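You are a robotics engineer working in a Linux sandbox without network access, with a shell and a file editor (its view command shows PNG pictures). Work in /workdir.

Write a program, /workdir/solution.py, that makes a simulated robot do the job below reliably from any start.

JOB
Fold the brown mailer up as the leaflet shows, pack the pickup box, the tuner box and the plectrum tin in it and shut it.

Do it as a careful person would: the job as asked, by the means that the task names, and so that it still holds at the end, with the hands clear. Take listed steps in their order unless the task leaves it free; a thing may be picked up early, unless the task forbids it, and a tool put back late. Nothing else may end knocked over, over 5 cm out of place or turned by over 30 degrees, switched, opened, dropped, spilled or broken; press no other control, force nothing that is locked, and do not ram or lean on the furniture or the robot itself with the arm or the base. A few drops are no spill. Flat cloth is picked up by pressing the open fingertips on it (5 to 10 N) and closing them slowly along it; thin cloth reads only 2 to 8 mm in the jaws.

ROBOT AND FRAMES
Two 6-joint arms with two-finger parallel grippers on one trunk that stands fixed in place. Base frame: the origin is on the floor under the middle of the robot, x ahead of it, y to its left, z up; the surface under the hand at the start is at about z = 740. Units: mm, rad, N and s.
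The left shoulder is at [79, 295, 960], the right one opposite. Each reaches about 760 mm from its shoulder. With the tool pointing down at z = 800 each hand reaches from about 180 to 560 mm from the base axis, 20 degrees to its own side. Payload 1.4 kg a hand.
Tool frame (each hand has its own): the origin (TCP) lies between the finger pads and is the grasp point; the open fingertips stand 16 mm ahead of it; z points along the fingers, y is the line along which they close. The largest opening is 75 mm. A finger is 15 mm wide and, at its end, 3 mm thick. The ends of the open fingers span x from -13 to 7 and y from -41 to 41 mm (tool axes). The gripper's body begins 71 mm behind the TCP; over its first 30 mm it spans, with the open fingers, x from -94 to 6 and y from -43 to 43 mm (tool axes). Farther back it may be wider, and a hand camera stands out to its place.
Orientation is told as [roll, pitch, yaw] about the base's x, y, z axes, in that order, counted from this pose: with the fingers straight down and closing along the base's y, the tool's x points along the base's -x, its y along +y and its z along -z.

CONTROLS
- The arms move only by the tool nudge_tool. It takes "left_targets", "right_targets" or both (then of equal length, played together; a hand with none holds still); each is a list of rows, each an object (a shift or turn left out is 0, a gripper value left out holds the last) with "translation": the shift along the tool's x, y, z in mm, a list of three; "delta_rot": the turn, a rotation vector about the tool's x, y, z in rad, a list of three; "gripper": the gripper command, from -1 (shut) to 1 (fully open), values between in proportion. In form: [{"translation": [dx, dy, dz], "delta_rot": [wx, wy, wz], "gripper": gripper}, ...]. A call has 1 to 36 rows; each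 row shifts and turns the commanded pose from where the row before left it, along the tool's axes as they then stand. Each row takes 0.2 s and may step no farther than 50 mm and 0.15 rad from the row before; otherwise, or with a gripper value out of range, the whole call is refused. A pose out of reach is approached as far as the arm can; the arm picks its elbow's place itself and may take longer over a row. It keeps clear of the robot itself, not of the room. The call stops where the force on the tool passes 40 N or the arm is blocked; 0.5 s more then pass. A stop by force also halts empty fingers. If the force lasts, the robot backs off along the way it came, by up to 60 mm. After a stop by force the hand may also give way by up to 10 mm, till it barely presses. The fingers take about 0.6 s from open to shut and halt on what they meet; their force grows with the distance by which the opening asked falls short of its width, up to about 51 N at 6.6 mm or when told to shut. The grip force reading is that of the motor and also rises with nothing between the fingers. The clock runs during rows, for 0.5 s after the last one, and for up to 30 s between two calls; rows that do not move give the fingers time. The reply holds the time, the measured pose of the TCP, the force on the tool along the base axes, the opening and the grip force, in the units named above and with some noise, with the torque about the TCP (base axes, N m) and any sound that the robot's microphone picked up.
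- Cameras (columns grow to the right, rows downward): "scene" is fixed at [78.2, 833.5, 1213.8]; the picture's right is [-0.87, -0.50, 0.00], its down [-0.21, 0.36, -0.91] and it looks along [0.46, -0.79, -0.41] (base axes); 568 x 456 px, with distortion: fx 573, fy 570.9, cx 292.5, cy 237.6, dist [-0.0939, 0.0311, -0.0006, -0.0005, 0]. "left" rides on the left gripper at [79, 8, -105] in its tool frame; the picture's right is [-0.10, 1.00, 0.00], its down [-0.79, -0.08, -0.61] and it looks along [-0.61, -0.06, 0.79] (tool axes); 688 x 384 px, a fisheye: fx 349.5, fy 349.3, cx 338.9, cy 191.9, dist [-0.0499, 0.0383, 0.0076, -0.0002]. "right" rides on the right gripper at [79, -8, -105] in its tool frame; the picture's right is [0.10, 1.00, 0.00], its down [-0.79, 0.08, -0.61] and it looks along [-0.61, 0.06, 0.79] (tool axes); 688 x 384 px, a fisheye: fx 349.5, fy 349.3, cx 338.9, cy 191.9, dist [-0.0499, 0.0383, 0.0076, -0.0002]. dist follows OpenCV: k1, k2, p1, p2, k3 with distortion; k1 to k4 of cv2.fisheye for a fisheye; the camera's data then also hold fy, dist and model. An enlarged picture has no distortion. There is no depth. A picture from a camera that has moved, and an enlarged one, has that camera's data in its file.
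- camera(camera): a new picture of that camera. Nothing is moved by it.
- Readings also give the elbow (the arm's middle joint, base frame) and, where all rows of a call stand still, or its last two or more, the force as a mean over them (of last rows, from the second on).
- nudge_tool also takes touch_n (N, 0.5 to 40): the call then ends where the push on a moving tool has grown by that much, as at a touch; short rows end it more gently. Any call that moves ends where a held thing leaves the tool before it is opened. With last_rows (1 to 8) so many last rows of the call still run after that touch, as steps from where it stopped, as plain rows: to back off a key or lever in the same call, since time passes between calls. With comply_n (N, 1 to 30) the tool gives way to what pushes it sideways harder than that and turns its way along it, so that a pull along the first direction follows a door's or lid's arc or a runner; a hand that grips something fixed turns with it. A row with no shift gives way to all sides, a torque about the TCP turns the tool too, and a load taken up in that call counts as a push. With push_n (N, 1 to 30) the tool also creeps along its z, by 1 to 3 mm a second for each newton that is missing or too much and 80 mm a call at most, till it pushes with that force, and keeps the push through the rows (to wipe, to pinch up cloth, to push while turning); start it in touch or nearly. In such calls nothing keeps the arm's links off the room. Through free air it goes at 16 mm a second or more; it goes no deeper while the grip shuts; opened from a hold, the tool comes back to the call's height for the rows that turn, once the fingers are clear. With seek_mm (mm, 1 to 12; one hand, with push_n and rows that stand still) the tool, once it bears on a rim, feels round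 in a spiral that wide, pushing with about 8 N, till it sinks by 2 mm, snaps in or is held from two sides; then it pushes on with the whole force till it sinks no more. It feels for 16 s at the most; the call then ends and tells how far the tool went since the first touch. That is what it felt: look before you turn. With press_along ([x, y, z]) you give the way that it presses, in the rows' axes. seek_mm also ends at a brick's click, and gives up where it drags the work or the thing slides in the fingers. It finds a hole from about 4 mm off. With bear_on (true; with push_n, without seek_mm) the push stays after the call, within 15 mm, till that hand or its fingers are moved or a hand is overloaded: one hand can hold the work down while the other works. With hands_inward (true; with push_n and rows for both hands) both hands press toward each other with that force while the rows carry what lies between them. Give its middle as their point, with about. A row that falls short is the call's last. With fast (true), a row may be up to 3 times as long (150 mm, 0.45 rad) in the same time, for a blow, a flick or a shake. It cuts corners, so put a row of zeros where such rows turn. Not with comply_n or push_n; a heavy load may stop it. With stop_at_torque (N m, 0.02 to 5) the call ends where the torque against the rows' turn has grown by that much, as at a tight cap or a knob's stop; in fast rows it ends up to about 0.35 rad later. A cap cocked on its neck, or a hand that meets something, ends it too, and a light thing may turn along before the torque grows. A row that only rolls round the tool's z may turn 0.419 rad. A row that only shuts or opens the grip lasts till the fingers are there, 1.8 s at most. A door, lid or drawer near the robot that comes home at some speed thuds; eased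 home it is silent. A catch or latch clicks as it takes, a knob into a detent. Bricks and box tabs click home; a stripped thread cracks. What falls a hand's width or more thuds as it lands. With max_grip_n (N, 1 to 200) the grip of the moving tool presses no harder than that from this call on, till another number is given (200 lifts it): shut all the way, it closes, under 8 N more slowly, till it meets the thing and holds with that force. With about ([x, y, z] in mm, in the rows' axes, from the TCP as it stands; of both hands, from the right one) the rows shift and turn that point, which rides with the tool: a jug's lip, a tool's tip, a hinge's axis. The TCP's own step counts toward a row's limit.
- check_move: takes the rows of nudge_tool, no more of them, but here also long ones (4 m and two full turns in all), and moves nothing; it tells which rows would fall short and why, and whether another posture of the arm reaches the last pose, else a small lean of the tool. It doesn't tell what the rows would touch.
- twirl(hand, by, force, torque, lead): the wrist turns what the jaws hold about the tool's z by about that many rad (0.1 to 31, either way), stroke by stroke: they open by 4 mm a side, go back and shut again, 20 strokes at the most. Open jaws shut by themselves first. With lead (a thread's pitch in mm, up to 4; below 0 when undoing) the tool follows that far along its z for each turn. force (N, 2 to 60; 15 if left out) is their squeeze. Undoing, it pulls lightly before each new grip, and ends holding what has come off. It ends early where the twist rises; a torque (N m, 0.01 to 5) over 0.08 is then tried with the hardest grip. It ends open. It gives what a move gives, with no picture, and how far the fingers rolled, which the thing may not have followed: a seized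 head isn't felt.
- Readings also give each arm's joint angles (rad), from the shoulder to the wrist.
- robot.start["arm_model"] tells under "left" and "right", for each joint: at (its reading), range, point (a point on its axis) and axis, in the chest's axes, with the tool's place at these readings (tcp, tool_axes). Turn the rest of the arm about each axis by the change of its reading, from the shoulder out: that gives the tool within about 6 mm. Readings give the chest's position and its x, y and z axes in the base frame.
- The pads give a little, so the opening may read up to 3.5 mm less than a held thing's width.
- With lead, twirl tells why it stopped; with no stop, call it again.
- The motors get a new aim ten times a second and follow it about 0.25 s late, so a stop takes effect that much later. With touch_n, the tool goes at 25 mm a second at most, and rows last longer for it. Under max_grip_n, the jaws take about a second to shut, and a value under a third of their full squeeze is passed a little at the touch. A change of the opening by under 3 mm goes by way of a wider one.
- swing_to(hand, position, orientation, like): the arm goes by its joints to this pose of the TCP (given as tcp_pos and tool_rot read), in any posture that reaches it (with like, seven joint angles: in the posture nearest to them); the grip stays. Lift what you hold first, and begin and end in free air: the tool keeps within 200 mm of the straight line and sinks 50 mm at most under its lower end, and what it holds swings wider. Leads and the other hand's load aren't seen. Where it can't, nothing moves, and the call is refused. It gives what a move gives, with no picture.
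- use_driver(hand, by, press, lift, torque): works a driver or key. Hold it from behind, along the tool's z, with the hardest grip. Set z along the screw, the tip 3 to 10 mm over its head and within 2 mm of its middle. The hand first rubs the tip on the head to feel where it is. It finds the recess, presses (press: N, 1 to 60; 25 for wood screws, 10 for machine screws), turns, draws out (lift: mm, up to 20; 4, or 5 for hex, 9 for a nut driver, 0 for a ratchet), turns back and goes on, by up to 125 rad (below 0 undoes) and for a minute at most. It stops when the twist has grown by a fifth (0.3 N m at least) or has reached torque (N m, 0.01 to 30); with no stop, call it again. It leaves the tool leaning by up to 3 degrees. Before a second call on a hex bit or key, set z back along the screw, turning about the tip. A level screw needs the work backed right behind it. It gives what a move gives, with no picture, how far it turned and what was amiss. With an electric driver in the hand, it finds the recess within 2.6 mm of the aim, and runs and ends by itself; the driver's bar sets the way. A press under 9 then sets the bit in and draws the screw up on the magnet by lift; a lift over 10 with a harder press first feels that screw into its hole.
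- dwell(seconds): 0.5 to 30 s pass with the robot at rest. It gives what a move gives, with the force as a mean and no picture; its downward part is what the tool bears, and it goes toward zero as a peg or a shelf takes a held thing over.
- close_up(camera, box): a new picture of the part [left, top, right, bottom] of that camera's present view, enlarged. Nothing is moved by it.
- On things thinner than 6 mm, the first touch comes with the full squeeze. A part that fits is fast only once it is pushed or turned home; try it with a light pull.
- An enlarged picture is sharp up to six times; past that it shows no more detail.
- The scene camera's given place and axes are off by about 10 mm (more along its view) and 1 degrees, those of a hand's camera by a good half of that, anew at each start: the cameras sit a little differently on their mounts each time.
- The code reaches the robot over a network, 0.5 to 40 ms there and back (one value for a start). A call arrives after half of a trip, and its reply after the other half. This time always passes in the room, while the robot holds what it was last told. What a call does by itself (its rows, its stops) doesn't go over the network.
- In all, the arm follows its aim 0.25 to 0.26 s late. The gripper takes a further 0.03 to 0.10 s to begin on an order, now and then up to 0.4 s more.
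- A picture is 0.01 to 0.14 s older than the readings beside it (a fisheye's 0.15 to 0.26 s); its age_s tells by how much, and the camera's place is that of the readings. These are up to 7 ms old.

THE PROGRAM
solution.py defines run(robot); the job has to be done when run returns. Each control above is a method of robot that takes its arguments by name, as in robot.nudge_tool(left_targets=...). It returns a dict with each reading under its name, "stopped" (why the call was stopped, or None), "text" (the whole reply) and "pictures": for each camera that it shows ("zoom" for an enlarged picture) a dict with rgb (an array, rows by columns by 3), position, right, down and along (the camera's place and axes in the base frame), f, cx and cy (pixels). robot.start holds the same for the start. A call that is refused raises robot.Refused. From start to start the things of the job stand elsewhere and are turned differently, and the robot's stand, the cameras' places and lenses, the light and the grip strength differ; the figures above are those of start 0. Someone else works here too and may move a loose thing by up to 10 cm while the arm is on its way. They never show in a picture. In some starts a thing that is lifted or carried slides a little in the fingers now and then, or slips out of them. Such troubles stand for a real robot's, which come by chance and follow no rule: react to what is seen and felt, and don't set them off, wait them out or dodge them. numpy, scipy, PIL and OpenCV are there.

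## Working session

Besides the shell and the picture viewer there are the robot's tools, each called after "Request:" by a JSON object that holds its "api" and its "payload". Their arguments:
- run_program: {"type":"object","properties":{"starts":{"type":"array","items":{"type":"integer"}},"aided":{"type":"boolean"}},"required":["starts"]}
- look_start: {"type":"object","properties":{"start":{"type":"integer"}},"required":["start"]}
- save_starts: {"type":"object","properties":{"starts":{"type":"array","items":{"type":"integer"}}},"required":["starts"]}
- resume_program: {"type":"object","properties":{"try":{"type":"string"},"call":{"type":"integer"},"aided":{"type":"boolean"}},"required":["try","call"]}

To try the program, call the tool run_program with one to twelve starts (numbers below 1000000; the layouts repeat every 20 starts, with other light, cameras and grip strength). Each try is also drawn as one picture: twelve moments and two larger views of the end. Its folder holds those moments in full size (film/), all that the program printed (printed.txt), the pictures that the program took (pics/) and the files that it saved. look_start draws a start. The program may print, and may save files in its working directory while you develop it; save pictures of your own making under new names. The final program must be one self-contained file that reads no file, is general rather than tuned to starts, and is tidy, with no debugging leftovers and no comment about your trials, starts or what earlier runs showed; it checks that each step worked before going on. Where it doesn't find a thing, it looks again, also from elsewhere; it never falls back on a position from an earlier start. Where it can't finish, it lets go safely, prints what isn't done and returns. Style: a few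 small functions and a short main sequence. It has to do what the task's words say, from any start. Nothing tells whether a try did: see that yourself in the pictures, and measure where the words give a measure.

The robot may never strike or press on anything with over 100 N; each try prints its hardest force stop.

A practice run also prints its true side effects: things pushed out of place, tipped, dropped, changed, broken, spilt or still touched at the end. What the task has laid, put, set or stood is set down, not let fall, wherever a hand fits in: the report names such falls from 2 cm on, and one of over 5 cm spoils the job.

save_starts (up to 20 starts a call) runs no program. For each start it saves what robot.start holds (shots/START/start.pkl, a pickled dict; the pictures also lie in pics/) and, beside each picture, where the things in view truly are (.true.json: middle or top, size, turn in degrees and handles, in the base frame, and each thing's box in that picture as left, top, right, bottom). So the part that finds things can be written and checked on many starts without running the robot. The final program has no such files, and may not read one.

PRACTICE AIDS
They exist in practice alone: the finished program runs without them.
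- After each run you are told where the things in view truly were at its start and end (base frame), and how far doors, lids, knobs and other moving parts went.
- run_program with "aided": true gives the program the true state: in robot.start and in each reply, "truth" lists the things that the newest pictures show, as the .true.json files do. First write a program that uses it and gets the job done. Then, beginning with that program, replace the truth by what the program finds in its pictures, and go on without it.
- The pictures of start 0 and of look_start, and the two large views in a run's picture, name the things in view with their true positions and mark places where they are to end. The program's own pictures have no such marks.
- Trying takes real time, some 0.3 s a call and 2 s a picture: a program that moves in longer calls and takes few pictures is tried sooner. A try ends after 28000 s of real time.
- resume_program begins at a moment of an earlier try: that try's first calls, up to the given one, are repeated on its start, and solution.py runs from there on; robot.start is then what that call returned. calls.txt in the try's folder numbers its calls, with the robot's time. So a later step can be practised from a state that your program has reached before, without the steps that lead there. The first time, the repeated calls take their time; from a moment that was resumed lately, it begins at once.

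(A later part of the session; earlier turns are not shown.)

Request:
{"api": "run_program", "payload": {"starts": [40007,110012,160019,210008,298009,800014,250018,270003,341013,352015,363017,374002], "aided": true}}

```text
start 40007: the program ran to its end; ended at 1268 s after 628 calls; force stops 2, the hardest at 40 N; side effects: none; picture: runs/097_start40007/film.png
truly, at the start (base frame, mm): brown mailer middle [371.0, -60.0, 741.0], turned -84.0 degrees; pickup box middle [613.0, 226.0, 749.0], turned -120.0 degrees; brown mailer inside top [374.0, -60.0, 743.0], turned -84.0 degrees; tuner box middle [579.0, -242.0, 748.0], turned -23.0 degrees; plectrum tin middle [673.0, -204.0, 748.0], turned -109.0 degrees; brown mailer right outer wall middle [382.0, -182.0, 741.0], turned to -0.0 degrees (shut 90.0, open 0.0); brown mailer left inner wall middle [352.0, 135.0, 741.0], turned to -0.0 degrees (shut 90.0, open 0.0); brown mailer left wall top middle [355.0, 99.0, 741.0], turned to -0.0 degrees (shut 90.0, open 0.0); brown mailer right wall top middle [386.0, -219.0, 741.0], turned to -0.0 degrees (shut 90.0, open 0.0); brown mailer right front ear middle [297.0, -175.0, 741.0], turned to -0.0 degrees (shut 90.0, open 0.0); brown mailer left outer wall middle [359.0, 62.0, 741.0], turned to -0.0 degrees (shut 90.0, open 0.0); brown mailer right inner wall middle [389.0, -255.0, 741.0], turned to -0.0 degrees (shut 90.0, open 0.0); brown mailer left front ear middle [276.0, 39.0, 741.0], turned to -0.0 degrees (shut 90.0, open 0.0); brown mailer right back ear middle [465.0, -159.0, 741.0], turned to 0.0 degrees (shut 90.0, open 0.0); brown mailer front wall middle [286.0, -68.0, 741.0], turned to 0.0 degrees (shut 90.0, open 0.0);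 brown mailer left back ear middle [444.0, 55.0, 741.0], turned to 0.0 degrees (shut 90.0, open 0.0)
truly, at the end (base frame, mm): brown mailer middle [394.0, 23.0, 741.0], turned -94.0 degrees; brown mailer right wall top middle [389.0, -62.0, 810.0], turned to 88.6 degrees (shut 90.0, open 0.0); brown mailer left wall top middle [399.0, 108.0, 809.0], turned to 92.9 degrees (shut 90.0, open 0.0); brown mailer right front ear middle [359.0, -60.0, 775.0], turned to 89.4 degrees (shut 90.0, open 0.0); brown mailer left front ear middle [369.0, 110.0, 775.0], turned to 89.4 degrees (shut 90.0, open 0.0); brown mailer right outer wall middle [389.0, -66.0, 776.0], turned to 89.6 degrees (shut 90.0, open 0.0); brown mailer right inner wall middle [389.0, -59.0, 777.0], turned to 90.8 degrees (shut 90.0, open 0.0); brown mailer right lid wing middle [392.0, -49.0, 783.0], turned to 103.1 degrees (shut 90.0, open 0.0); brown mailer left outer wall middle [400.0, 111.0, 776.0], turned to 89.6 degrees (shut 90.0, open 0.0); brown mailer left inner wall middle [399.0, 104.0, 776.0], turned to 86.4 degrees (shut 90.0, open 0.0); brown mailer left lid wing middle [400.0, 94.0, 783.0], turned to 103.1 degrees (shut 90.0, open 0.0); brown mailer lid middle [394.0, 23.0, 807.0], turned to 91.5 degrees (shut 90.0, open 0.0); brown mailer front wall middle [341.0, 26.0, 775.0], turned to 87.9 degrees (shut 90.0, open 0.0); brown mailer tuck flap middle [345.0, 26.0, 774.0], turned to 88.0 degrees (shut 90.0, open 0.0); brown mailer back wall middle [445.0, 20.0, 776.0], turned to 91.1 degrees (shut 90.0, open 0.0); red plug middle [433.0, -375.0, 747.0], turned -90.0 degrees
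truly, parts that move: brown mailer right outer wall turns from 90 (shut) to 0 (open) degrees: -0 at the start, -0 to 90.5 on the way, 89.6 at the end; brown mailer left inner wall turns from 90 (shut) to 0 (open) degrees: -0 at the start, -0.1 to 134.1 on the way, 86.4 at the end; brown mailer left wall top turns from 90 (shut) to 0 (open) degrees: -0 at the start, -0.1 to 94.3 on the way, 92.9 at the end; brown mailer right wall top turns from 90 (shut) to 0 (open) degrees: -0 at the start, -0 to 91.5 on the way, 88.6 at the end; brown mailer right front ear turns from 90 (shut) to 0 (open) degrees: -0 at the start, -0 to 157.2 on the way, 89.4 at the end; brown mailer left outer wall turns from 90 (shut) to 0 (open) degrees: -0 at the start, -0 to 90.4 on the way, 89.6 at the end; brown mailer right inner wall turns from 90 (shut) to 0 (open) degrees: -0 at the start, -0 to 136.2 on the way, 90.8 at the end; brown mailer left front ear turns from 90 (shut) to 0 (open) degrees: -0 at the start, -0 to 154.4 on the way, 89.4 at the end
Trouble with packing the plectrum tin: stopped in row 5 (right hand): the force on the tool passed its limit at 40 N (the readings are from after the stop); the commanded pose is now the measured one
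Trouble with packing the plectrum tin: the mailer is no longer where it was

start 110012: the program ran to its end; ended at 1055 s after 496 calls; force stops 0; side effects: none; picture: runs/097_start110012/film.png
truly, at the start (base frame, mm): brown mailer middle [317.0, -33.0, 741.0], turned -92.0 degrees; pickup box middle [497.0, 174.0, 749.0], turned -105.0 degrees; brown mailer inside top [321.0, -33.0, 743.0], turned -92.0 degrees; tuner box middle [376.0, -358.0, 748.0], turned -161.0 degrees; plectrum tin middle [565.0, -305.0, 748.0], turned -151.0 degrees; brown mailer left outer wall middle [321.0, 89.0, 741.0], turned to -0.0 degrees (shut 90.0, open 0.0); brown mailer left wall top middle [323.0, 127.0, 741.0], turned to -0.0 degrees (shut 90.0, open 0.0); brown mailer left front ear middle [237.0, 78.0, 741.0], turned to -0.0 degrees (shut 90.0, open 0.0); brown mailer left inner wall middle [324.0, 163.0, 741.0], turned to -0.0 degrees (shut 90.0, open 0.0); brown mailer left back ear middle [405.0, 71.0, 741.0], turned to 0.0 degrees (shut 90.0, open 0.0); brown mailer right inner wall middle [309.0, -229.0, 741.0], turned to -0.0 degrees (shut 90.0, open 0.0); brown mailer right wall top middle [310.0, -193.0, 741.0], turned to -0.0 degrees (shut 90.0, open 0.0); brown mailer front wall middle [231.0, -30.0, 741.0], turned to 0.0 degrees (shut 90.0, open 0.0); brown mailer back wall middle [402.0, -37.0, 741.0], turned to -0.0 degrees (shut 90.0, open 0.0); brown mailer right outer wall middle [312.0, -156.0, 741.0], turned to -0.0 degrees (shut 90.0, open 0.0); brown mailer left lid wing middle [489.0, 62.0, 741.0], turned to 0.0 degrees (shut 90.0, open 0.0)
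truly, at the end (base frame, mm): brown mailer middle [385.0, -18.0, 741.0], turned -92.0 degrees; brown mailer right wall top middle [381.0, -103.0, 810.0], turned to 90.0 degrees (shut 90.0, open 0.0); brown mailer left wall top middle [388.0, 67.0, 809.0], turned to 93.2 degrees (shut 90.0, open 0.0); brown mailer right outer wall middle [381.0, -107.0, 776.0], turned to 89.6 degrees (shut 90.0, open 0.0); brown mailer left outer wall middle [388.0, 70.0, 776.0], turned to 89.6 degrees (shut 90.0, open 0.0); brown mailer right inner wall middle [382.0, -100.0, 776.0], turned to 89.4 degrees (shut 90.0, open 0.0); brown mailer left inner wall middle [388.0, 63.0, 776.0], turned to 86.2 degrees (shut 90.0, open 0.0); brown mailer right lid wing middle [384.0, -90.0, 783.0], turned to 103.1 degrees (shut 90.0, open 0.0); brown mailer left lid wing middle [390.0, 53.0, 783.0], turned to 103.1 degrees (shut 90.0, open 0.0); brown mailer lid middle [385.0, -18.0, 807.0], turned to 91.5 degrees (shut 90.0, open 0.0); brown mailer front wall middle [333.0, -16.0, 775.0], turned to 89.2 degrees (shut 90.0, open 0.0); brown mailer back wall middle [436.0, -20.0, 776.0], turned to 91.1 degrees (shut 90.0, open 0.0); red plug middle [333.0, -425.0, 747.0], turned -90.0 degrees; red patch lead middle [234.0, -455.0, 743.0]; teal t-shirt middle [321.0, 451.0, 784.0]; red plug middle [333.0, -485.0, 747.0], turned -90.0 degrees
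truly, parts that move: brown mailer left outer wall turns from 90 (shut) to 0 (open) degrees: -0 at the start, -0 to 90.4 on the way, 89.6 at the end; brown mailer left wall top turns from 90 (shut) to 0 (open) degrees: -0 at the start, -0 to 94.4 on the way, 93.2 at the end; brown mailer left front ear turns from 90 (shut) to 0 (open) degrees: -0 at the start, -5.3 to 161.4 on the way, 89.8 at the end; brown mailer left inner wall turns from 90 (shut) to 0 (open) degrees: -0 at the start, -0 to 137.1 on the way, 86.2 at the end; brown mailer left back ear turns from 90 (shut) to 0 (open) degrees: 0 at the start, -22.1 to 150.1 on the way, 89.5 at the end; brown mailer right inner wall turns from 90 (shut) to 0 (open) degrees: -0 at the start, -0 to 107.4 on the way, 89.4 at the end; brown mailer right wall top turns from 90 (shut) to 0 (open) degrees: -0 at the start, -0.1 to 94.2 on the way, 90 at the end; brown mailer front wall turns from 90 (shut) to 0 (open) degrees: 0 at the start, 0 to 137.5 on the way, 89.2 at the end

start 160019: the program ran to its end; ended at 1306 s after 601 calls; force stops 0; side effects: none; picture: runs/097_start160019/film.png
truly, at the start (base frame, mm): brown mailer middle [289.0, 92.0, 741.0], turned -102.0 degrees; pickup box middle [528.0, 280.0, 749.0], turned -129.0 degrees; brown mailer inside top [293.0, 91.0, 743.0], turned -102.0 degrees; tuner box middle [362.0, -179.0, 748.0], turned -133.0 degrees; plectrum tin middle [504.0, -154.0, 748.0], turned -39.0 degrees; brown mailer left back ear middle [392.0, 180.0, 741.0], turned to 0.0 degrees (shut 90.0, open 0.0); brown mailer left outer wall middle [313.0, 212.0, 741.0], turned to -0.0 degrees (shut 90.0, open 0.0); brown mailer left wall top middle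 [320.0, 248.0, 741.0], turned to -0.0 degrees (shut 90.0, open 0.0); brown mailer left inner wall middle [328.0, 284.0, 741.0], turned to -0.0 degrees (shut 90.0, open 0.0); brown mailer back wall middle [373.0, 75.0, 741.0], turned to -0.0 degrees (shut 90.0, open 0.0); brown mailer left lid wing middle [474.0, 158.0, 741.0], turned to 0.0 degrees (shut 90.0, open 0.0); brown mailer left front ear middle [228.0, 214.0, 741.0], turned to -0.0 degrees (shut 90.0, open 0.0); yellow plug middle [323.0, -445.0, 745.0], turned -90.0 degrees; yellow power lead middle [235.0, -475.0, 743.0]; red plug middle [333.0, -385.0, 747.0], turned -90.0 degrees; yellow plug middle [323.0, -505.0, 745.0], turned -90.0 degrees
truly, at the end (base frame, mm): brown mailer middle [397.0, 72.0, 741.0], turned -95.0 degrees; brown mailer right wall top middle [389.0, -13.0, 810.0], turned to 87.5 degrees (shut 90.0, open 0.0); brown mailer left wall top middle [405.0, 157.0, 809.0], turned to 93.0 degrees (shut 90.0, open 0.0); brown mailer left front ear middle [376.0, 159.0, 774.0], turned to 89.9 degrees (shut 90.0, open 0.0); brown mailer right outer wall middle [389.0, -16.0, 776.0], turned to 89.6 degrees (shut 90.0, open 0.0); brown mailer right inner wall middle [389.0, -9.0, 777.0], turned to 91.9 degrees (shut 90.0, open 0.0); brown mailer right lid wing middle [392.0, 1.0, 783.0], turned to 103.1 degrees (shut 90.0, open 0.0); brown mailer left outer wall middle [405.0, 160.0, 776.0], turned to 89.6 degrees (shut 90.0, open 0.0); brown mailer left inner wall middle [405.0, 153.0, 776.0], turned to 86.4 degrees (shut 90.0, open 0.0); brown mailer left lid wing middle [406.0, 143.0, 783.0], turned to 103.1 degrees (shut 90.0, open 0.0); brown mailer lid middle [397.0, 72.0, 807.0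], turned to 91.5 degrees (shut 90.0, open 0.0); brown mailer front wall middle [345.0, 77.0, 775.0], turned to 88.9 degrees (shut 90.0, open 0.0); brown mailer tuck flap middle [348.0, 76.0, 774.0], turned to 88.1 degrees (shut 90.0, open 0.0); brown mailer back wall middle [448.0, 67.0, 776.0], turned to 91.1 degrees (shut 90.0, open 0.0); red plug middle [333.0, -325.0, 747.0], turned -90.0 degrees; red patch lead middle [234.0, -355.0, 743.0]
truly, parts that move: brown mailer left back ear turns from 90 (shut) to 0 (open) degrees: 0 at the start, -27.9 to 154.7 on the way, 90 at the end; brown mailer left outer wall turns from 90 (shut) to 0 (open) degrees: -0 at the start, -0 to 90.5 on the way, 89.6 at the end; brown mailer left wall top turns from 90 (shut) to 0 (open) degrees: -0 at the start, -0 to 94.3 on the way, 93 at the end; brown mailer left inner wall turns from 90 (shut) to 0 (open) degrees: -0 at the start, -0 to 137.6 on the way, 86.4 at the end; brown mailer back wall turns from 90 (shut) to 0 (open) degrees: -0 at the start, -0 to 147.2 on the way, 91.1 at the end; brown mailer left lid wing turns from 90 (shut) to 0 (open) degrees: 0 at the start, -0.8 to 172 on the way, 103.1 at the end; brown mailer left front ear turns from 90 (shut) to 0 (open) degrees: -0 at the start, -5.4 to 157.4 on the way, 89.9 at the end; brown mailer right back ear turns from 90 (shut) to 0 (open) degrees: 0 at the start, -27.9 to 141.7 on the way, 89.5 at the end

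start 210008: the program ran to its end; ended at 1196 s after 545 calls; force stops 0; side effects: none; picture: runs/097_start210008/film.png
truly, at the start (base frame, mm): brown mailer middle [371.0, 98.0, 741.0], turned -89.0 degrees; pickup box middle [505.0, 267.0, 749.0], turned -151.0 degrees; brown mailer inside top [375.0, 98.0, 743.0], turned -89.0 degrees; tuner box middle [508.0, -139.0, 748.0], turned -100.0 degrees; plectrum tin middle [597.0, -168.0, 748.0], turned 74.0 degrees; yellow plug middle [373.0, -505.0, 745.0], turned -90.0 degrees; yellow plug middle [373.0, -445.0, 745.0], turned -90.0 degrees; white plug middle [373.0, -566.0, 745.0], turned -90.0 degrees; yellow power lead middle [284.0, -475.0, 743.0]; red plug middle [383.0, -385.0, 747.0], turned -90.0 degrees; brown mailer front wall middle [286.0, 96.0, 741.0], turned to 0.0 degrees (shut 90.0, open 0.0); red patch lead middle [284.0, -355.0, 743.0]; brown mailer left front ear middle [285.0, 204.0, 741.0], turned to -0.0 degrees (shut 90.0, open 0.0); red plug middle [383.0, -325.0, 747.0], turned -90.0 degrees; brown mailer left outer wall middle [369.0, 220.0, 741.0], turned to -0.0 degrees (shut 90.0, open 0.0); brown mailer right front ear middle [289.0, -12.0, 741.0], turned to -0.0 degrees (shut 90.0, open 0.0)
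truly, at the end (base frame, mm): brown mailer middle [393.0, 58.0, 741.0], turned -98.0 degrees; brown mailer right wall top middle [382.0, -27.0, 810.0], turned to 88.7 degrees (shut 90.0, open 0.0); brown mailer left wall top middle [404.0, 142.0, 809.0], turned to 92.8 degrees (shut 90.0, open 0.0); brown mailer right outer wall middle [381.0, -30.0, 776.0], turned to 89.6 degrees (shut 90.0, open 0.0); brown mailer right inner wall middle [382.0, -23.0, 777.0], turned to 90.7 degrees (shut 90.0, open 0.0); brown mailer right lid wing middle [387.0, -13.0, 783.0], turned to 103.1 degrees (shut 90.0, open 0.0); brown mailer left outer wall middle [405.0, 145.0, 776.0], turned to 89.6 degrees (shut 90.0, open 0.0); brown mailer left inner wall middle [404.0, 138.0, 776.0], turned to 86.5 degrees (shut 90.0, open 0.0); brown mailer left lid wing middle [405.0, 128.0, 783.0], turned to 103.1 degrees (shut 90.0, open 0.0); brown mailer front wall middle [342.0, 64.0, 775.0], turned to 90.1 degrees (shut 90.0, open 0.0); brown mailer lid middle [394.0, 58.0, 807.0], turned to 92.3 degrees (shut 90.0, open 0.0); brown mailer tuck flap middle [345.0, 64.0, 774.0], turned to 87.3 degrees (shut 90.0, open 0.0); brown mailer back wall middle [444.0, 51.0, 776.0], turned to 90.4 degrees (shut 90.0, open 0.0); red plug middle [383.0, -325.0, 747.0], turned -90.0 degrees; red patch lead middle [284.0, -355.0, 743.0]; red plug middle [383.0, -385.0, 747.0], turned -90.0 degrees
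truly, parts that move: brown mailer front wall turns from 90 (shut) to 0 (open) degrees: 0 at the start, 0 to 137.5 on the way, 90.1 at the end; brown mailer left front ear turns from 90 (shut) to 0 (open) degrees: -0 at the start, -5.3 to 152.1 on the way, 89.5 at the end; brown mailer left outer wall turns from 90 (shut) to 0 (open) degrees: -0 at the start, -0 to 90.5 on the way, 89.6 at the end; brown mailer right front ear turns from 90 (shut) to 0 (open) degrees: -0 at the start, -5.3 to 147.8 on the way, 89.5 at the end; brown mailer left inner wall turns from 90 (shut) to 0 (open) degrees: -0 at the start, -0 to 137.4 on the way, 86.5 at the end; brown mailer left wall top turns from 90 (shut) to 0 (open) degrees: -0 at the start, -1.4 to 94.4 on the way, 92.8 at the end; brown mailer left back ear turns from 90 (shut) to 0 (open) degrees: 0 at the start, -26.7 to 154.3 on the way, 89.6 at the end; brown mailer right outer wall turns from 90 (shut) to 0 (open) degrees: -0 at the start, -0 to 90.4 on the way, 89.6 at the end

start 298009: the program ran to its end; ended at 1235 s after 592 calls; force stops 0; side effects: none; picture: runs/097_start298009/film.png
truly, at the start (base frame, mm): brown mailer middle [267.0, 1.0, 741.0], turned -107.0 degrees; pickup box middle [424.0, 263.0, 749.0], turned 32.0 degrees; brown mailer inside top [271.0, 0.0, 743.0], turned -107.0 degrees; tuner box middle [600.0, -200.0, 748.0], turned 57.0 degrees; plectrum tin middle [346.0, -235.0, 748.0], turned 17.0 degrees; brown mailer right lid wing middle [399.0, -146.0, 741.0], turned to 0.0 degrees (shut 90.0, open 0.0); brown mailer right back ear middle [316.0, -127.0, 741.0], turned to 0.0 degrees (shut 90.0, open 0.0); brown mailer right wall top middle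 [221.0, -152.0, 741.0], turned to -0.0 degrees (shut 90.0, open 0.0); brown mailer right outer wall middle [231.0, -117.0, 741.0], turned to -0.0 degrees (shut 90.0, open 0.0); brown mailer left outer wall middle [303.0, 118.0, 741.0], turned to -0.0 degrees (shut 90.0, open 0.0); brown mailer right inner wall middle [210.0, -187.0, 741.0], turned to -0.0 degrees (shut 90.0, open 0.0); brown mailer left front ear middle [218.0, 128.0, 741.0], turned to -0.0 degrees (shut 90.0, open 0.0); red plug middle [333.0, -325.0, 747.0], turned -90.0 degrees; brown mailer lid middle [429.0, -49.0, 741.0], turned to -0.0 degrees (shut 90.0, open 0.0); brown mailer back wall middle [349.0, -24.0, 741.0], turned to -0.0 degrees (shut 90.0, open 0.0); brown mailer left wall top middle [314.0, 154.0, 741.0], turned to -0.0 degrees (shut 90.0, open 0.0)
truly, at the end (base frame, mm): brown mailer middle [397.0, 45.0, 741.0], turned -91.0 degrees; brown mailer right wall top middle [396.0, -40.0, 810.0], turned to 86.0 degrees (shut 90.0, open 0.0); brown mailer left wall top middle [399.0, 130.0, 809.0], turned to 93.8 degrees (shut 90.0, open 0.0); brown mailer right front ear middle [364.0, -40.0, 776.0], turned to 89.4 degrees (shut 90.0, open 0.0); brown mailer left front ear middle [367.0, 130.0, 776.0], turned to 89.7 degrees (shut 90.0, open 0.0); brown mailer right outer wall middle [396.0, -44.0, 776.0], turned to 89.6 degrees (shut 90.0, open 0.0); brown mailer left outer wall middle [399.0, 133.0, 776.0], turned to 89.6 degrees (shut 90.0, open 0.0); brown mailer right inner wall middle [396.0, -36.0, 777.0], turned to 93.3 degrees (shut 90.0, open 0.0); brown mailer right lid wing middle [398.0, -26.0, 783.0], turned to 103.1 degrees (shut 90.0, open 0.0); brown mailer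 left inner wall middle [399.0, 126.0, 776.0], turned to 85.6 degrees (shut 90.0, open 0.0); brown mailer left lid wing middle [400.0, 116.0, 783.0], turned to 103.0 degrees (shut 90.0, open 0.0); brown mailer lid middle [398.0, 45.0, 807.0], turned to 91.5 degrees (shut 90.0, open 0.0); brown mailer front wall middle [343.0, 46.0, 775.0], turned to 84.9 degrees (shut 90.0, open 0.0); brown mailer tuck flap middle [348.0, 46.0, 774.0], turned to 88.0 degrees (shut 90.0, open 0.0); red plug middle [333.0, -325.0, 747.0], turned -90.0 degrees; brown mailer back wall middle [448.0, 44.0, 776.0], turned to 91.1 degrees (shut 90.0, open 0.0)
truly, parts that move: brown mailer right lid wing turns from 90 (shut) to 0 (open) degrees: 0 at the start, -1 to 172 on the way, 103.1 at the end; brown mailer right back ear turns from 90 (shut) to 0 (open) degrees: 0 at the start, -25 to 142.9 on the way, 89.5 at the end; brown mailer right wall top turns from 90 (shut) to 0 (open) degrees: -0 at the start, -1.6 to 90.8 on the way, 86 at the end; brown mailer right outer wall turns from 90 (shut) to 0 (open) degrees: -0 at the start, -0 to 90.4 on the way, 89.6 at the end; brown mailer left outer wall turns from 90 (shut) to 0 (open) degrees: -0 at the start, -0 to 90.4 on the way, 89.6 at the end; brown mailer right inner wall turns from 90 (shut) to 0 (open) degrees: -0 at the start, -0 to 137.8 on the way, 93.3 at the end; brown mailer left front ear turns from 90 (shut) to 0 (open) degrees: -0 at the start, -6.1 to 159.1 on the way, 89.7 at the end; brown mailer lid turns from 90 (shut) to 0 (open) degrees: -0 at the start, -17.8 to 91.6 on the way, 91.5 at the end

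start 800014: the program ran to its end; ended at 1059 s after 491 calls; force stops 0; side effects: none; picture: runs/097_start800014/film.png
truly, at the start (base frame, mm): brown mailer middle [406.0, -94.0, 741.0], turned -76.0 degrees; pickup box middle [557.0, 149.0, 749.0], turned 29.0 degrees; brown mailer inside top [410.0, -93.0, 743.0], turned -76.0 degrees; tuner box middle [555.0, -321.0, 748.0], turned 82.0 degrees; plectrum tin middle [648.0, -288.0, 748.0], turned -26.0 degrees; brown mailer left front ear middle [298.0, -10.0, 741.0], turned to -0.0 degrees (shut 90.0, open 0.0); brown mailer right front ear middle [351.0, -219.0, 741.0], turned to -0.0 degrees (shut 90.0, open 0.0); brown mailer left wall top middle [367.0, 61.0, 741.0], turned to -0.0 degrees (shut 90.0, open 0.0); brown mailer left outer wall middle [376.0, 25.0, 741.0], turned to -0.0 degrees (shut 90.0, open 0.0); brown mailer left inner wall middle [358.0, 97.0, 741.0], turned to -0.0 degrees (shut 90.0, open 0.0); brown mailer right wall top middle [445.0, -249.0, 741.0], turned to -0.0 degrees (shut 90.0, open 0.0); brown mailer right inner wall middle [454.0, -284.0, 741.0], turned to -0.0 degrees (shut 90.0, open 0.0); brown mailer right outer wall middle [436.0, -212.0, 741.0], turned to -0.0 degrees (shut 90.0, open 0.0); brown mailer front wall middle [323.0, -114.0, 741.0], turned to 0.0 degrees (shut 90.0, open 0.0); red plug middle [433.0, -425.0, 747.0], turned -90.0 degrees; red patch lead middle [334.0, -455.0, 743.0]
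truly, at the end (base frame, mm): brown mailer middle [391.0, -32.0, 741.0], turned -94.0 degrees; brown mailer right wall top middle [385.0, -117.0, 810.0], turned to 88.8 degrees (shut 90.0, open 0.0); brown mailer left wall top middle [397.0, 53.0, 809.0], turned to 93.0 degrees (shut 90.0, open 0.0); brown mailer left front ear middle [368.0, 55.0, 775.0], turned to 89.4 degrees (shut 90.0, open 0.0); brown mailer right outer wall middle [385.0, -120.0, 776.0], turned to 89.6 degrees (shut 90.0, open 0.0); brown mailer left outer wall middle [397.0, 56.0, 776.0], turned to 89.6 degrees (shut 90.0, open 0.0); brown mailer right inner wall middle [385.0, -113.0, 777.0], turned to 90.6 degrees (shut 90.0, open 0.0); brown mailer right lid wing middle [388.0, -103.0, 783.0], turned to 103.2 degrees (shut 90.0, open 0.0); brown mailer left inner wall middle [397.0, 49.0, 776.0], turned to 86.4 degrees (shut 90.0, open 0.0); brown mailer left lid wing middle [398.0, 39.0, 783.0], turned to 103.2 degrees (shut 90.0, open 0.0); brown mailer lid middle [391.0, -32.0, 807.0], turned to 91.5 degrees (shut 90.0, open 0.0); brown mailer front wall middle [339.0, -28.0, 775.0], turned to 88.8 degrees (shut 90.0, open 0.0); brown mailer tuck flap middle [342.0, -29.0, 774.0], turned to 88.1 degrees (shut 90.0, open 0.0); brown mailer back wall middle [442.0, -36.0, 776.0], turned to 91.1 degrees (shut 90.0, open 0.0); red plug middle [433.0, -425.0, 747.0], turned -90.0 degrees; red patch lead middle [334.0, -455.0, 743.0]
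truly, parts that move: brown mailer left front ear turns from 90 (shut) to 0 (open) degrees: -0 at the start, -0 to 151.5 on the way, 89.4 at the end; brown mailer right front ear turns from 90 (shut) to 0 (open) degrees: -0 at the start, -0 to 157.2 on the way, 89.4 at the end; brown mailer left wall top turns from 90 (shut) to 0 (open) degrees: -0 at the start, -0.1 to 94.3 on the way, 93 at the end; brown mailer left outer wall turns from 90 (shut) to 0 (open) degrees: -0 at the start, -0 to 90.4 on the way, 89.6 at the end; brown mailer left inner wall turns from 90 (shut) to 0 (open) degrees: -0 at the start, -0.1 to 134 on the way, 86.4 at the end; brown mailer right wall top turns from 90 (shut) to 0 (open) degrees: -0 at the start, -0 to 90.7 on the way, 88.8 at the end; brown mailer right inner wall turns from 90 (shut) to 0 (open) degrees: -0 at the start, -0 to 137 on the way, 90.6 at the end; brown mailer right outer wall turns from 90 (shut) to 0 (open) degrees: -0 at the start, -0 to 90.4 on the way, 89.6 at the end

start 250018: the program ran to its end; ended at 1108 s after 543 calls; force stops 0; side effects: none; picture: runs/097_start250018/film.png
truly, at the start (base frame, mm): brown mailer middle [305.0, -50.0, 741.0], turned -101.0 degrees; pickup box middle [478.0, 164.0, 749.0], turned 109.0 degrees; brown mailer inside top [309.0, -51.0, 743.0], turned -101.0 degrees; tuner box middle [249.0, -350.0, 748.0], turned -177.0 degrees; plectrum tin middle [537.0, -254.0, 748.0], turned 71.0 degrees; brown mailer front wall middle [221.0, -34.0, 741.0], turned to 0.0 degrees (shut 90.0, open 0.0); brown mailer left front ear middle [243.0, 72.0, 741.0], turned to -0.0 degrees (shut 90.0, open 0.0); brown mailer left outer wall middle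 [328.0, 70.0, 741.0], turned to -0.0 degrees (shut 90.0, open 0.0); red plug middle [333.0, -425.0, 747.0], turned -90.0 degrees; brown mailer left wall top middle [336.0, 107.0, 741.0], turned to -0.0 degrees (shut 90.0, open 0.0); brown mailer right inner wall middle [267.0, -243.0, 741.0], turned to -0.0 degrees (shut 90.0, open 0.0); brown mailer left back ear middle [408.0, 40.0, 741.0], turned to 0.0 degrees (shut 90.0, open 0.0); brown mailer back wall middle [389.0, -66.0, 741.0], turned to -0.0 degrees (shut 90.0, open 0.0); red plug middle [333.0, -485.0, 747.0], turned -90.0 degrees; brown mailer left inner wall middle [343.0, 143.0, 741.0], turned to -0.0 degrees (shut 90.0, open 0.0); brown mailer right wall top middle [274.0, -207.0, 741.0], turned to -0.0 degrees (shut 90.0, open 0.0)
truly, at the end (base frame, mm): brown mailer middle [379.0, -18.0, 741.0], turned -93.0 degrees; brown mailer right wall top middle [376.0, -103.0, 810.0], turned to 89.0 degrees (shut 90.0, open 0.0); brown mailer left wall top middle [383.0, 67.0, 809.0], turned to 94.1 degrees (shut 90.0, open 0.0); brown mailer right outer wall middle [376.0, -107.0, 776.0], turned to 89.6 degrees (shut 90.0, open 0.0); brown mailer right inner wall middle [376.0, -100.0, 776.0], turned to 90.4 degrees (shut 90.0, open 0.0); brown mailer left outer wall middle [383.0, 70.0, 776.0], turned to 89.6 degrees (shut 90.0, open 0.0); brown mailer right lid wing middle [378.0, -90.0, 783.0], turned to 103.2 degrees (shut 90.0, open 0.0); brown mailer left inner wall middle [383.0, 63.0, 776.0], turned to 85.2 degrees (shut 90.0, open 0.0); brown mailer left lid wing middle [385.0, 53.0, 783.0], turned to 103.2 degrees (shut 90.0, open 0.0); brown mailer lid middle [380.0, -18.0, 807.0], turned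 to 91.5 degrees (shut 90.0, open 0.0); brown mailer front wall middle [327.0, -16.0, 775.0], turned to 89.1 degrees (shut 90.0, open 0.0); brown mailer back wall middle [430.0, -21.0, 776.0], turned to 91.1 degrees (shut 90.0, open 0.0); red plug middle [333.0, -425.0, 747.0], turned -90.0 degrees; red patch lead middle [234.0, -455.0, 743.0]; teal t-shirt middle [321.0, 451.0, 784.0]; red plug middle [333.0, -485.0, 747.0], turned -90.0 degrees
truly, parts that move: brown mailer front wall turns from 90 (shut) to 0 (open) degrees: 0 at the start, 0 to 137.2 on the way, 89.1 at the end; brown mailer left front ear turns from 90 (shut) to 0 (open) degrees: -0 at the start, -4.7 to 155.3 on the way, 89.8 at the end; brown mailer left outer wall turns from 90 (shut) to 0 (open) degrees: -0 at the start, -0 to 90.4 on the way, 89.6 at the end; brown mailer left wall top turns from 90 (shut) to 0 (open) degrees: -0 at the start, -0 to 97.8 on the way, 94.1 at the end; brown mailer right inner wall turns from 90 (shut) to 0 (open) degrees: -0 at the start, -0 to 136.7 on the way, 90.4 at the end; brown mailer left back ear turns from 90 (shut) to 0 (open) degrees: 0 at the start, -25.6 to 157.8 on the way, 90 at the end; brown mailer back wall turns from 90 (shut) to 0 (open) degrees: -0 at the start, -0.1 to 152 on the way, 91.1 at the end; brown mailer left inner wall turns from 90 (shut) to 0 (open) degrees: -0 at the start, -0 to 109.6 on the way, 85.2 at the end

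start 270003: the program ran to its end; ended at 1195 s after 646 calls; force stops 0; side effects: none; picture: runs/097_start270003/film.png
truly, at the start (base frame, mm): brown mailer middle [311.0, 18.0, 741.0], turned -112.0 degrees; pickup box middle [516.0, 202.0, 749.0], turned -166.0 degrees; brown mailer inside top [314.0, 17.0, 743.0], turned -112.0 degrees; tuner box middle [367.0, -304.0, 748.0], turned 29.0 degrees; plectrum tin middle [393.0, -217.0, 748.0], turned 9.0 degrees; brown mailer right lid wing middle [429.0, -140.0, 741.0], turned to 0.0 degrees (shut 90.0, open 0.0); brown mailer right back ear middle [348.0, -113.0, 741.0], turned to 0.0 degrees (shut 90.0, open 0.0); brown mailer right inner wall middle [237.0, -164.0, 741.0], turned to -0.0 degrees (shut 90.0, open 0.0); brown mailer right wall top middle [250.0, -130.0, 741.0], turned to -0.0 degrees (shut 90.0, open 0.0); brown mailer front wall middle [232.0, 50.0, 741.0], turned to 0.0 degrees (shut 90.0, open 0.0); brown mailer right outer wall middle [264.0, -95.0, 741.0], turned to -0.0 degrees (shut 90.0, open 0.0); red plug middle [383.0, -375.0, 747.0], turned -90.0 degrees; brown mailer left front ear middle [273.0, 150.0, 741.0], turned to -0.0 degrees (shut 90.0, open 0.0); brown mailer lid middle [468.0, -45.0, 741.0], turned to -0.0 degrees (shut 90.0, open 0.0); brown mailer left outer wall middle [357.0, 132.0, 741.0], turned to -0.0 degrees (shut 90.0, open 0.0); brown mailer back wall middle [390.0, -14.0, 741.0], turned to -0.0 degrees (shut 90.0, open 0.0)
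truly, at the end (base frame, mm): brown mailer middle [389.0, 26.0, 741.0], turned -92.0 degrees; pickup box middle [403.0, 27.0, 752.0], turned 87.0 degrees; brown mailer inside top [393.0, 26.0, 743.0], turned -92.0 degrees; plectrum tin middle [475.0, -277.0, 748.0], turned 0.0 degrees; brown mailer right lid wing middle [439.0, -77.0, 859.0], turned to 10.7 degrees (shut 90.0, open 0.0); brown mailer right wall top middle [386.0, -59.0, 810.0], turned to 90.0 degrees (shut 90.0, open 0.0); brown mailer left wall top middle [392.0, 111.0, 810.0], turned to 89.9 degrees (shut 90.0, open 0.0); brown mailer left lid wing middle [451.0, 126.0, 859.0], turned to 0.0 degrees (shut 90.0, open 0.0); brown mailer left front ear middle [362.0, 112.0, 775.0], turned to 89.4 degrees (shut 90.0, open 0.0); brown mailer right outer wall middle [386.0, -62.0, 776.0], turned to 89.6 degrees (shut 90.0, open 0.0); brown mailer left outer wall middle [392.0, 115.0, 776.0], turned to 89.6 degrees (shut 90.0, open 0.0); brown mailer right inner wall middle [386.0, -55.0, 776.0], turned to 89.4 degrees (shut 90.0, open 0.0); brown mailer left inner wall middle [392.0, 107.0, 776.0], turned to 89.5 degrees (shut 90.0, open 0.0); brown mailer right back ear middle [416.0, -60.0, 775.0], turned to 89.4 degrees (shut 90.0, open 0.0); brown mailer front wall middle [336.0, 28.0, 775.0], turned to 87.9 degrees (shut 90.0, open 0.0); brown mailer tuck flap middle [456.0, 24.0, 939.0], turned to 0.1 degrees (shut 90.0, open 0.0)
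truly, parts that move: brown mailer right lid wing turns from 90 (shut) to 0 (open) degrees: 0 at the start, 0 to 56.2 on the way, 10.7 at the end; brown mailer right back ear turns from 90 (shut) to 0 (open) degrees: 0 at the start, -25.9 to 139.8 on the way, 89.4 at the end; brown mailer right inner wall turns from 90 (shut) to 0 (open) degrees: -0 at the start, -0.1 to 134.6 on the way, 89.4 at the end; brown mailer right wall top turns from 90 (shut) to 0 (open) degrees: -0 at the start, -1.7 to 90.9 on the way, 90 at the end; brown mailer front wall turns from 90 (shut) to 0 (open) degrees: 0 at the start, 0 to 132.5 on the way, 87.9 at the end; brown mailer right outer wall turns from 90 (shut) to 0 (open) degrees: -0 at the start, -0 to 90.4 on the way, 89.6 at the end; brown mailer left front ear turns from 90 (shut) to 0 (open) degrees: -0 at the start, -0 to 153.4 on the way, 89.4 at the end; brown mailer lid turns from 90 (shut) to 0 (open) degrees: -0 at the start, -15.8 to 3.9 on the way, -4.6 at the end
Trouble with packing the tuner box: the tuner box could not be taken up
Trouble with packing the tuner box: the tuner box could not be taken up
Trouble with packing the tuner box: the tuner box could not be taken up
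Trouble with packing the tuner box: the tuner box could not be taken up

start 341013: the program ran to its end; ended at 1165 s after 559 calls; force stops 0; side effects: none; picture: runs/097_start341013/film.png
truly, at the start (base frame, mm): brown mailer middle [351.0, -18.0, 741.0], turned -121.0 degrees; pickup box middle [529.0, 73.0, 749.0], turned -16.0 degrees; brown mailer inside top [354.0, -20.0, 743.0], turned -121.0 degrees; tuner box middle [397.0, -294.0, 748.0], turned -138.0 degrees; plectrum tin middle [505.0, -309.0, 748.0], turned 53.0 degrees; brown mailer front wall middle [278.0, 25.0, 741.0], turned to 0.0 degrees (shut 90.0, open 0.0); brown mailer left front ear middle [333.0, 117.0, 741.0], turned to -0.0 degrees (shut 90.0, open 0.0); brown mailer right inner wall middle [251.0, -187.0, 741.0], turned to -0.0 degrees (shut 90.0, open 0.0); brown mailer right back ear middle [368.0, -153.0, 741.0], turned to 0.0 degrees (shut 90.0, open 0.0); brown mailer right wall top middle [269.0, -156.0, 741.0], turned to -0.0 degrees (shut 90.0, open 0.0); brown mailer right outer wall middle [289.0, -123.0, 741.0], turned to -0.0 degrees (shut 90.0, open 0.0); brown mailer left outer wall middle [413.0, 87.0, 741.0], turned to -0.0 degrees (shut 90.0, open 0.0); brown mailer right front ear middle [224.0, -68.0, 741.0], turned to -0.0 degrees (shut 90.0, open 0.0); brown mailer right lid wing middle [444.0, -192.0, 741.0], turned to 0.0 degrees (shut 90.0, open 0.0); brown mailer left wall top middle [432.0, 120.0, 741.0], turned to -0.0 degrees (shut 90.0, open 0.0); brown mailer left inner wall middle [451.0, 151.0, 741.0], turned to -0.0 degrees (shut 90.0, open 0.0)
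truly, at the end (base frame, mm): brown mailer middle [388.0, -79.0, 741.0], turned -94.0 degrees; brown mailer right wall top middle [382.0, -164.0, 810.0], turned to 84.9 degrees (shut 90.0, open 0.0); brown mailer left wall top middle [395.0, 6.0, 809.0], turned to 93.0 degrees (shut 90.0, open 0.0); brown mailer left front ear middle [364.0, 8.0, 775.0], turned to 89.4 degrees (shut 90.0, open 0.0); brown mailer right front ear middle [352.0, -162.0, 775.0], turned to 89.4 degrees (shut 90.0, open 0.0); brown mailer right outer wall middle [382.0, -167.0, 776.0], turned to 89.6 degrees (shut 90.0, open 0.0); brown mailer left outer wall middle [395.0, 9.0, 776.0], turned to 89.6 degrees (shut 90.0, open 0.0); brown mailer right inner wall middle [383.0, -160.0, 777.0], turned to 94.5 degrees (shut 90.0, open 0.0); brown mailer left inner wall middle [394.0, 2.0, 776.0], turned to 86.4 degrees (shut 90.0, open 0.0); brown mailer right lid wing middle [385.0, -150.0, 783.0], turned to 103.0 degrees (shut 90.0, open 0.0); brown mailer left lid wing middle [396.0, -8.0, 783.0], turned to 103.0 degrees (shut 90.0, open 0.0); brown mailer lid middle [389.0, -79.0, 807.0], turned to 91.5 degrees (shut 90.0, open 0.0); brown mailer front wall middle [335.0, -75.0, 775.0], turned to 87.2 degrees (shut 90.0, open 0.0); brown mailer tuck flap middle [340.0, -75.0, 774.0], turned to 88.0 degrees (shut 90.0, open 0.0); brown mailer back wall middle [439.0, -83.0, 776.0], turned to 91.1 degrees (shut 90.0, open 0.0); red plug middle [333.0, -475.0, 747.0], turned -90.0 degrees
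truly, parts that move: brown mailer front wall turns from 90 (shut) to 0 (open) degrees: 0 at the start, 0 to 134.9 on the way, 87.2 at the end; brown mailer left front ear turns from 90 (shut) to 0 (open) degrees: -0 at the start, -1.3 to 155.2 on the way, 89.4 at the end; brown mailer right inner wall turns from 90 (shut) to 0 (open) degrees: -0 at the start, -0.1 to 133.2 on the way, 94.5 at the end; brown mailer right back ear turns from 90 (shut) to 0 (open) degrees: 0 at the start, -24.1 to 137.6 on the way, 89.5 at the end; brown mailer right wall top turns from 90 (shut) to 0 (open) degrees: -0 at the start, -0.1 to 89.1 on the way, 84.9 at the end; brown mailer right outer wall turns from 90 (shut) to 0 (open) degrees: -0 at the start, -0 to 90.5 on the way, 89.6 at the end; brown mailer left outer wall turns from 90 (shut) to 0 (open) degrees: -0 at the start, -0 to 90.4 on the way, 89.6 at the end; brown mailer right front ear turns from 90 (shut) to 0 (open) degrees: -0 at the start, -1.3 to 153.2 on the way, 89.4 at the end
Trouble with shutting the lid: the right hand cannot reach [ 346. -128.  898.]

start 352015: the program ran to its end; ended at 1166 s after 543 calls; force stops 0; side effects: none; picture: runs/097_start352015/film.png
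truly, at the start (base frame, mm): brown mailer middle [315.0, -21.0, 741.0], turned -71.0 degrees; pickup box middle [466.0, 276.0, 749.0], turned 121.0 degrees; brown mailer inside top [319.0, -20.0, 743.0], turned -71.0 degrees; tuner box middle [484.0, -162.0, 748.0], turned -4.0 degrees; plectrum tin middle [591.0, -224.0, 748.0], turned -114.0 degrees; yellow power lead middle [284.0, -475.0, 743.0]; brown mailer left outer wall middle [275.0, 94.0, 741.0], turned to -0.0 degrees (shut 90.0, open 0.0); brown mailer left front ear middle [200.0, 53.0, 741.0], turned to -0.0 degrees (shut 90.0, open 0.0); brown mailer left wall top middle [263.0, 130.0, 741.0], turned to -0.0 degrees (shut 90.0, open 0.0); yellow plug middle [373.0, -505.0, 745.0], turned -90.0 degrees; yellow plug middle [373.0, -445.0, 745.0], turned -90.0 degrees; red patch lead middle [284.0, -355.0, 743.0]; brown mailer left inner wall middle [251.0, 164.0, 741.0], turned to -0.0 degrees (shut 90.0, open 0.0); brown mailer left back ear middle [359.0, 108.0, 741.0], turned to 0.0 degrees (shut 90.0, open 0.0); white plug middle [373.0, -566.0, 745.0], turned -90.0 degrees; red plug middle [383.0, -385.0, 747.0], turned -90.0 degrees
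truly, at the end (base frame, mm): brown mailer middle [380.0, 56.0, 741.0], turned -90.0 degrees; brown mailer left wall top middle [380.0, 141.0, 809.0], turned to 93.0 degrees (shut 90.0, open 0.0); brown mailer right wall top middle [380.0, -29.0, 810.0], turned to 89.6 degrees (shut 90.0, open 0.0); brown mailer left outer wall middle [380.0, 144.0, 776.0], turned to 89.6 degrees (shut 90.0, open 0.0); brown mailer right outer wall middle [380.0, -33.0, 776.0], turned to 89.6 degrees (shut 90.0, open 0.0); brown mailer left inner wall middle [380.0, 137.0, 776.0], turned to 86.4 degrees (shut 90.0, open 0.0); brown mailer left lid wing middle [382.0, 127.0, 783.0], turned to 103.2 degrees (shut 90.0, open 0.0); brown mailer right inner wall middle [380.0, -26.0, 776.0], turned to 89.8 degrees (shut 90.0, open 0.0); brown mailer right lid wing middle [382.0, -15.0, 783.0], turned to 103.2 degrees (shut 90.0, open 0.0); brown mailer lid middle [380.0, 56.0, 807.0], turned to 91.5 degrees (shut 90.0, open 0.0); brown mailer front wall middle [328.0, 56.0, 775.0], turned to 89.1 degrees (shut 90.0, open 0.0); brown mailer tuck flap middle [331.0, 56.0, 774.0], turned to 88.1 degrees (shut 90.0, open 0.0); brown mailer back wall middle [431.0, 56.0, 776.0], turned to 91.1 degrees (shut 90.0, open 0.0); red plug middle [383.0, -325.0, 747.0], turned -90.0 degrees; red patch lead middle [284.0, -355.0, 743.0]; red plug middle [383.0, -385.0, 747.0], turned -90.0 degrees
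truly, parts that move: brown mailer left outer wall turns from 90 (shut) to 0 (open) degrees: -0 at the start, -0 to 90.5 on the way, 89.6 at the end; brown mailer left front ear turns from 90 (shut) to 0 (open) degrees: -0 at the start, -5.2 to 159.6 on the way, 89.9 at the end; brown mailer left wall top turns from 90 (shut) to 0 (open) degrees: -0 at the start, -0.1 to 94.4 on the way, 93 at the end; brown mailer left inner wall turns from 90 (shut) to 0 (open) degrees: -0 at the start, -0 to 133.8 on the way, 86.4 at the end; brown mailer left back ear turns from 90 (shut) to 0 (open) degrees: 0 at the start, -23.6 to 143 on the way, 89.5 at the end; brown mailer right inner wall turns from 90 (shut) to 0 (open) degrees: -0 at the start, -0 to 111 on the way, 89.8 at the end; brown mailer right wall top turns from 90 (shut) to 0 (open) degrees: -0 at the start, -0 to 97.2 on the way, 89.6 at the end; brown mailer right front ear turns from 90 (shut) to 0 (open) degrees: -0 at the start, -5.2 to 157.8 on the way, 89.4 at the end

start 363017: the program ran to its end; ended at 1072 s after 511 calls; force stops 0; side effects: none; picture: runs/097_start363017/film.png
truly, at the start (base frame, mm): brown mailer middle [281.0, 31.0, 741.0], turned -97.0 degrees; pickup box middle [490.0, 221.0, 749.0], turned -110.0 degrees; brown mailer inside top [285.0, 31.0, 743.0], turned -97.0 degrees; tuner box middle [310.0, -313.0, 748.0], turned 168.0 degrees; plectrum tin middle [494.0, -205.0, 748.0], turned 118.0 degrees; brown mailer left outer wall middle [297.0, 153.0, 741.0], turned to -0.0 degrees (shut 90.0, open 0.0); brown mailer left back ear middle [379.0, 127.0, 741.0], turned to 0.0 degrees (shut 90.0, open 0.0); brown mailer left wall top middle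 [302.0, 190.0, 741.0], turned to -0.0 degrees (shut 90.0, open 0.0); brown mailer back wall middle [366.0, 20.0, 741.0], turned to -0.0 degrees (shut 90.0, open 0.0); brown mailer left front ear middle [212.0, 149.0, 741.0], turned to -0.0 degrees (shut 90.0, open 0.0); brown mailer left inner wall middle [306.0, 226.0, 741.0], turned to -0.0 degrees (shut 90.0, open 0.0); brown mailer right inner wall middle [256.0, -164.0, 741.0], turned to -0.0 degrees (shut 90.0, open 0.0); brown mailer right wall top middle [261.0, -127.0, 741.0], turned to -0.0 degrees (shut 90.0, open 0.0); brown mailer front wall middle [197.0, 42.0, 741.0], turned to 0.0 degrees (shut 90.0, open 0.0); brown mailer left lid wing middle [462.0, 111.0, 741.0], turned to 0.0 degrees (shut 90.0, open 0.0); brown mailer right outer wall middle [266.0, -90.0, 741.0], turned to -0.0 degrees (shut 90.0, open 0.0)
truly, at the end (base frame, mm): brown mailer middle [395.0, 30.0, 741.0], turned -93.0 degrees; brown mailer right wall top middle [391.0, -55.0, 810.0], turned to 88.7 degrees (shut 90.0, open 0.0); brown mailer left wall top middle [399.0, 116.0, 809.0], turned to 92.9 degrees (shut 90.0, open 0.0); brown mailer right outer wall middle [391.0, -58.0, 776.0], turned to 89.6 degrees (shut 90.0, open 0.0); brown mailer right inner wall middle [391.0, -51.0, 777.0], turned to 90.7 degrees (shut 90.0, open 0.0); brown mailer left outer wall middle [399.0, 119.0, 776.0], turned to 89.6 degrees (shut 90.0, open 0.0); brown mailer right lid wing middle [394.0, -41.0, 783.0], turned to 103.1 degrees (shut 90.0, open 0.0); brown mailer left inner wall middle [398.0, 112.0, 776.0], turned to 86.5 degrees (shut 90.0, open 0.0); brown mailer left lid wing middle [400.0, 102.0, 783.0], turned to 103.1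 degrees (shut 90.0, open 0.0); brown mailer lid middle [395.0, 30.0, 807.0], turned to 91.5 degrees (shut 90.0, open 0.0); brown mailer front wall middle [343.0, 33.0, 775.0], turned to 89.2 degrees (shut 90.0, open 0.0); brown mailer back wall middle [446.0, 28.0, 776.0], turned to 91.1 degrees (shut 90.0, open 0.0); red plug middle [333.0, -375.0, 747.0], turned -90.0 degrees; red patch lead middle [234.0, -405.0, 743.0]; teal t-shirt middle [321.0, 501.0, 784.0]; red plug middle [333.0, -435.0, 747.0], turned -90.0 degrees
truly, parts that move: brown mailer left outer wall turns from 90 (shut) to 0 (open) degrees: -0 at the start, -0 to 90.4 on the way, 89.6 at the end; brown mailer left back ear turns from 90 (shut) to 0 (open) degrees: 0 at the start, -23.6 to 143.9 on the way, 89.5 at the end; brown mailer left wall top turns from 90 (shut) to 0 (open) degrees: -0 at the start, -0 to 94.3 on the way, 92.9 at the end; brown mailer back wall turns from 90 (shut) to 0 (open) degrees: -0 at the start, -0 to 145 on the way, 91.1 at the end; brown mailer left front ear turns from 90 (shut) to 0 (open) degrees: -0 at the start, -6.1 to 156.4 on the way, 89.6 at the end; brown mailer left inner wall turns from 90 (shut) to 0 (open) degrees: -0 at the start, -0 to 135.1 on the way, 86.5 at the end; brown mailer right inner wall turns from 90 (shut) to 0 (open) degrees: -0 at the start, -0 to 136.3 on the way, 90.7 at the end; brown mailer right wall top turns from 90 (shut) to 0 (open) degrees: -0 at the start, -0.1 to 91.5 on the way, 88.7 at the end

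start 374002: the program ran to its end; ended at 1062 s after 496 calls; force stops 0; side effects: none; picture: runs/097_start374002/film.png
truly, at the start (base frame, mm): brown mailer middle [373.0, 4.0, 741.0], turned -57.0 degrees; pickup box middle [605.0, 321.0, 749.0], turned 54.0 degrees; brown mailer inside top [376.0, 6.0, 743.0], turned -57.0 degrees; tuner box middle [588.0, -64.0, 748.0], turned -172.0 degrees; plectrum tin middle [637.0, -169.0, 748.0], turned 138.0 degrees; brown mailer left outer wall middle [305.0, 106.0, 741.0], turned to -0.0 degrees (shut 90.0, open 0.0); brown mailer left wall top middle [284.0, 137.0, 741.0], turned to -0.0 degrees (shut 90.0, open 0.0); brown mailer left inner wall middle [264.0, 167.0, 741.0], turned to -0.0 degrees (shut 90.0, open 0.0); brown mailer left back ear middle [383.0, 140.0, 741.0], turned to 0.0 degrees (shut 90.0, open 0.0); brown mailer left front ear middle [243.0, 47.0, 741.0], turned to -0.0 degrees (shut 90.0, open 0.0); yellow power lead middle [334.0, -425.0, 743.0]; brown mailer back wall middle [444.0, 51.0, 741.0], turned to -0.0 degrees (shut 90.0, open 0.0); brown mailer left lid wing middle [457.0, 182.0, 741.0], turned to 0.0 degrees (shut 90.0, open 0.0); brown mailer front wall middle [301.0, -43.0, 741.0], turned to 0.0 degrees (shut 90.0, open 0.0); yellow plug middle [423.0, -455.0, 745.0], turned -90.0 degrees; red patch lead middle [334.0, -305.0, 743.0]
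truly, at the end (base frame, mm): brown mailer middle [365.0, 91.0, 741.0], turned -90.0 degrees; brown mailer right wall top middle [366.0, 6.0, 810.0], turned to 90.3 degrees (shut 90.0, open 0.0); brown mailer left wall top middle [365.0, 176.0, 809.0], turned to 94.2 degrees (shut 90.0, open 0.0); brown mailer right outer wall middle [366.0, 3.0, 776.0], turned to 89.6 degrees (shut 90.0, open 0.0); brown mailer right inner wall middle [366.0, 10.0, 776.0], turned to 89.1 degrees (shut 90.0, open 0.0); brown mailer right lid wing middle [368.0, 20.0, 783.0], turned to 103.2 degrees (shut 90.0, open 0.0); brown mailer left outer wall middle [365.0, 180.0, 776.0], turned to 89.6 degrees (shut 90.0, open 0.0); brown mailer left inner wall middle [365.0, 173.0, 776.0], turned to 85.2 degrees (shut 90.0, open 0.0); brown mailer left lid wing middle [367.0, 162.0, 783.0], turned to 103.2 degrees (shut 90.0, open 0.0); brown mailer lid middle [366.0, 91.0, 807.0], turned to 91.5 degrees (shut 90.0, open 0.0); brown mailer front wall middle [313.0, 91.0, 775.0], turned to 88.9 degrees (shut 90.0, open 0.0); brown mailer tuck flap middle [317.0, 91.0, 774.0], turned to 88.1 degrees (shut 90.0, open 0.0); brown mailer back wall middle [416.0, 91.0, 776.0], turned to 91.1 degrees (shut 90.0, open 0.0); red patch lead middle [334.0, -305.0, 743.0]; red plug middle [433.0, -275.0, 747.0], turned -90.0 degrees; red plug middle [433.0, -335.0, 747.0], turned -90.0 degrees
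truly, parts that move: brown mailer left outer wall turns from 90 (shut) to 0 (open) degrees: -0 at the start, -0 to 90.4 on the way, 89.6 at the end; brown mailer left wall top turns from 90 (shut) to 0 (open) degrees: -0 at the start, -0.1 to 94.4 on the way, 94.2 at the end; brown mailer left inner wall turns from 90 (shut) to 0 (open) degrees: -0 at the start, -0.1 to 107.3 on the way, 85.2 at the end; brown mailer left back ear turns from 90 (shut) to 0 (open) degrees: 0 at the start, -19.7 to 138.3 on the way, 89.5 at the end; brown mailer left front ear turns from 90 (shut) to 0 (open) degrees: -0 at the start, -4.4 to 154.7 on the way, 89.7 at the end; brown mailer back wall turns from 90 (shut) to 0 (open) degrees: -0 at the start, -0.1 to 143.6 on the way, 91.1 at the end; brown mailer left lid wing turns from 90 (shut) to 0 (open) degrees: 0 at the start, 0 to 172 on the way, 103.2 at the end; brown mailer front wall turns from 90 (shut) to 0 (open) degrees: 0 at the start, 0 to 137 on the way, 88.9 at the end
```

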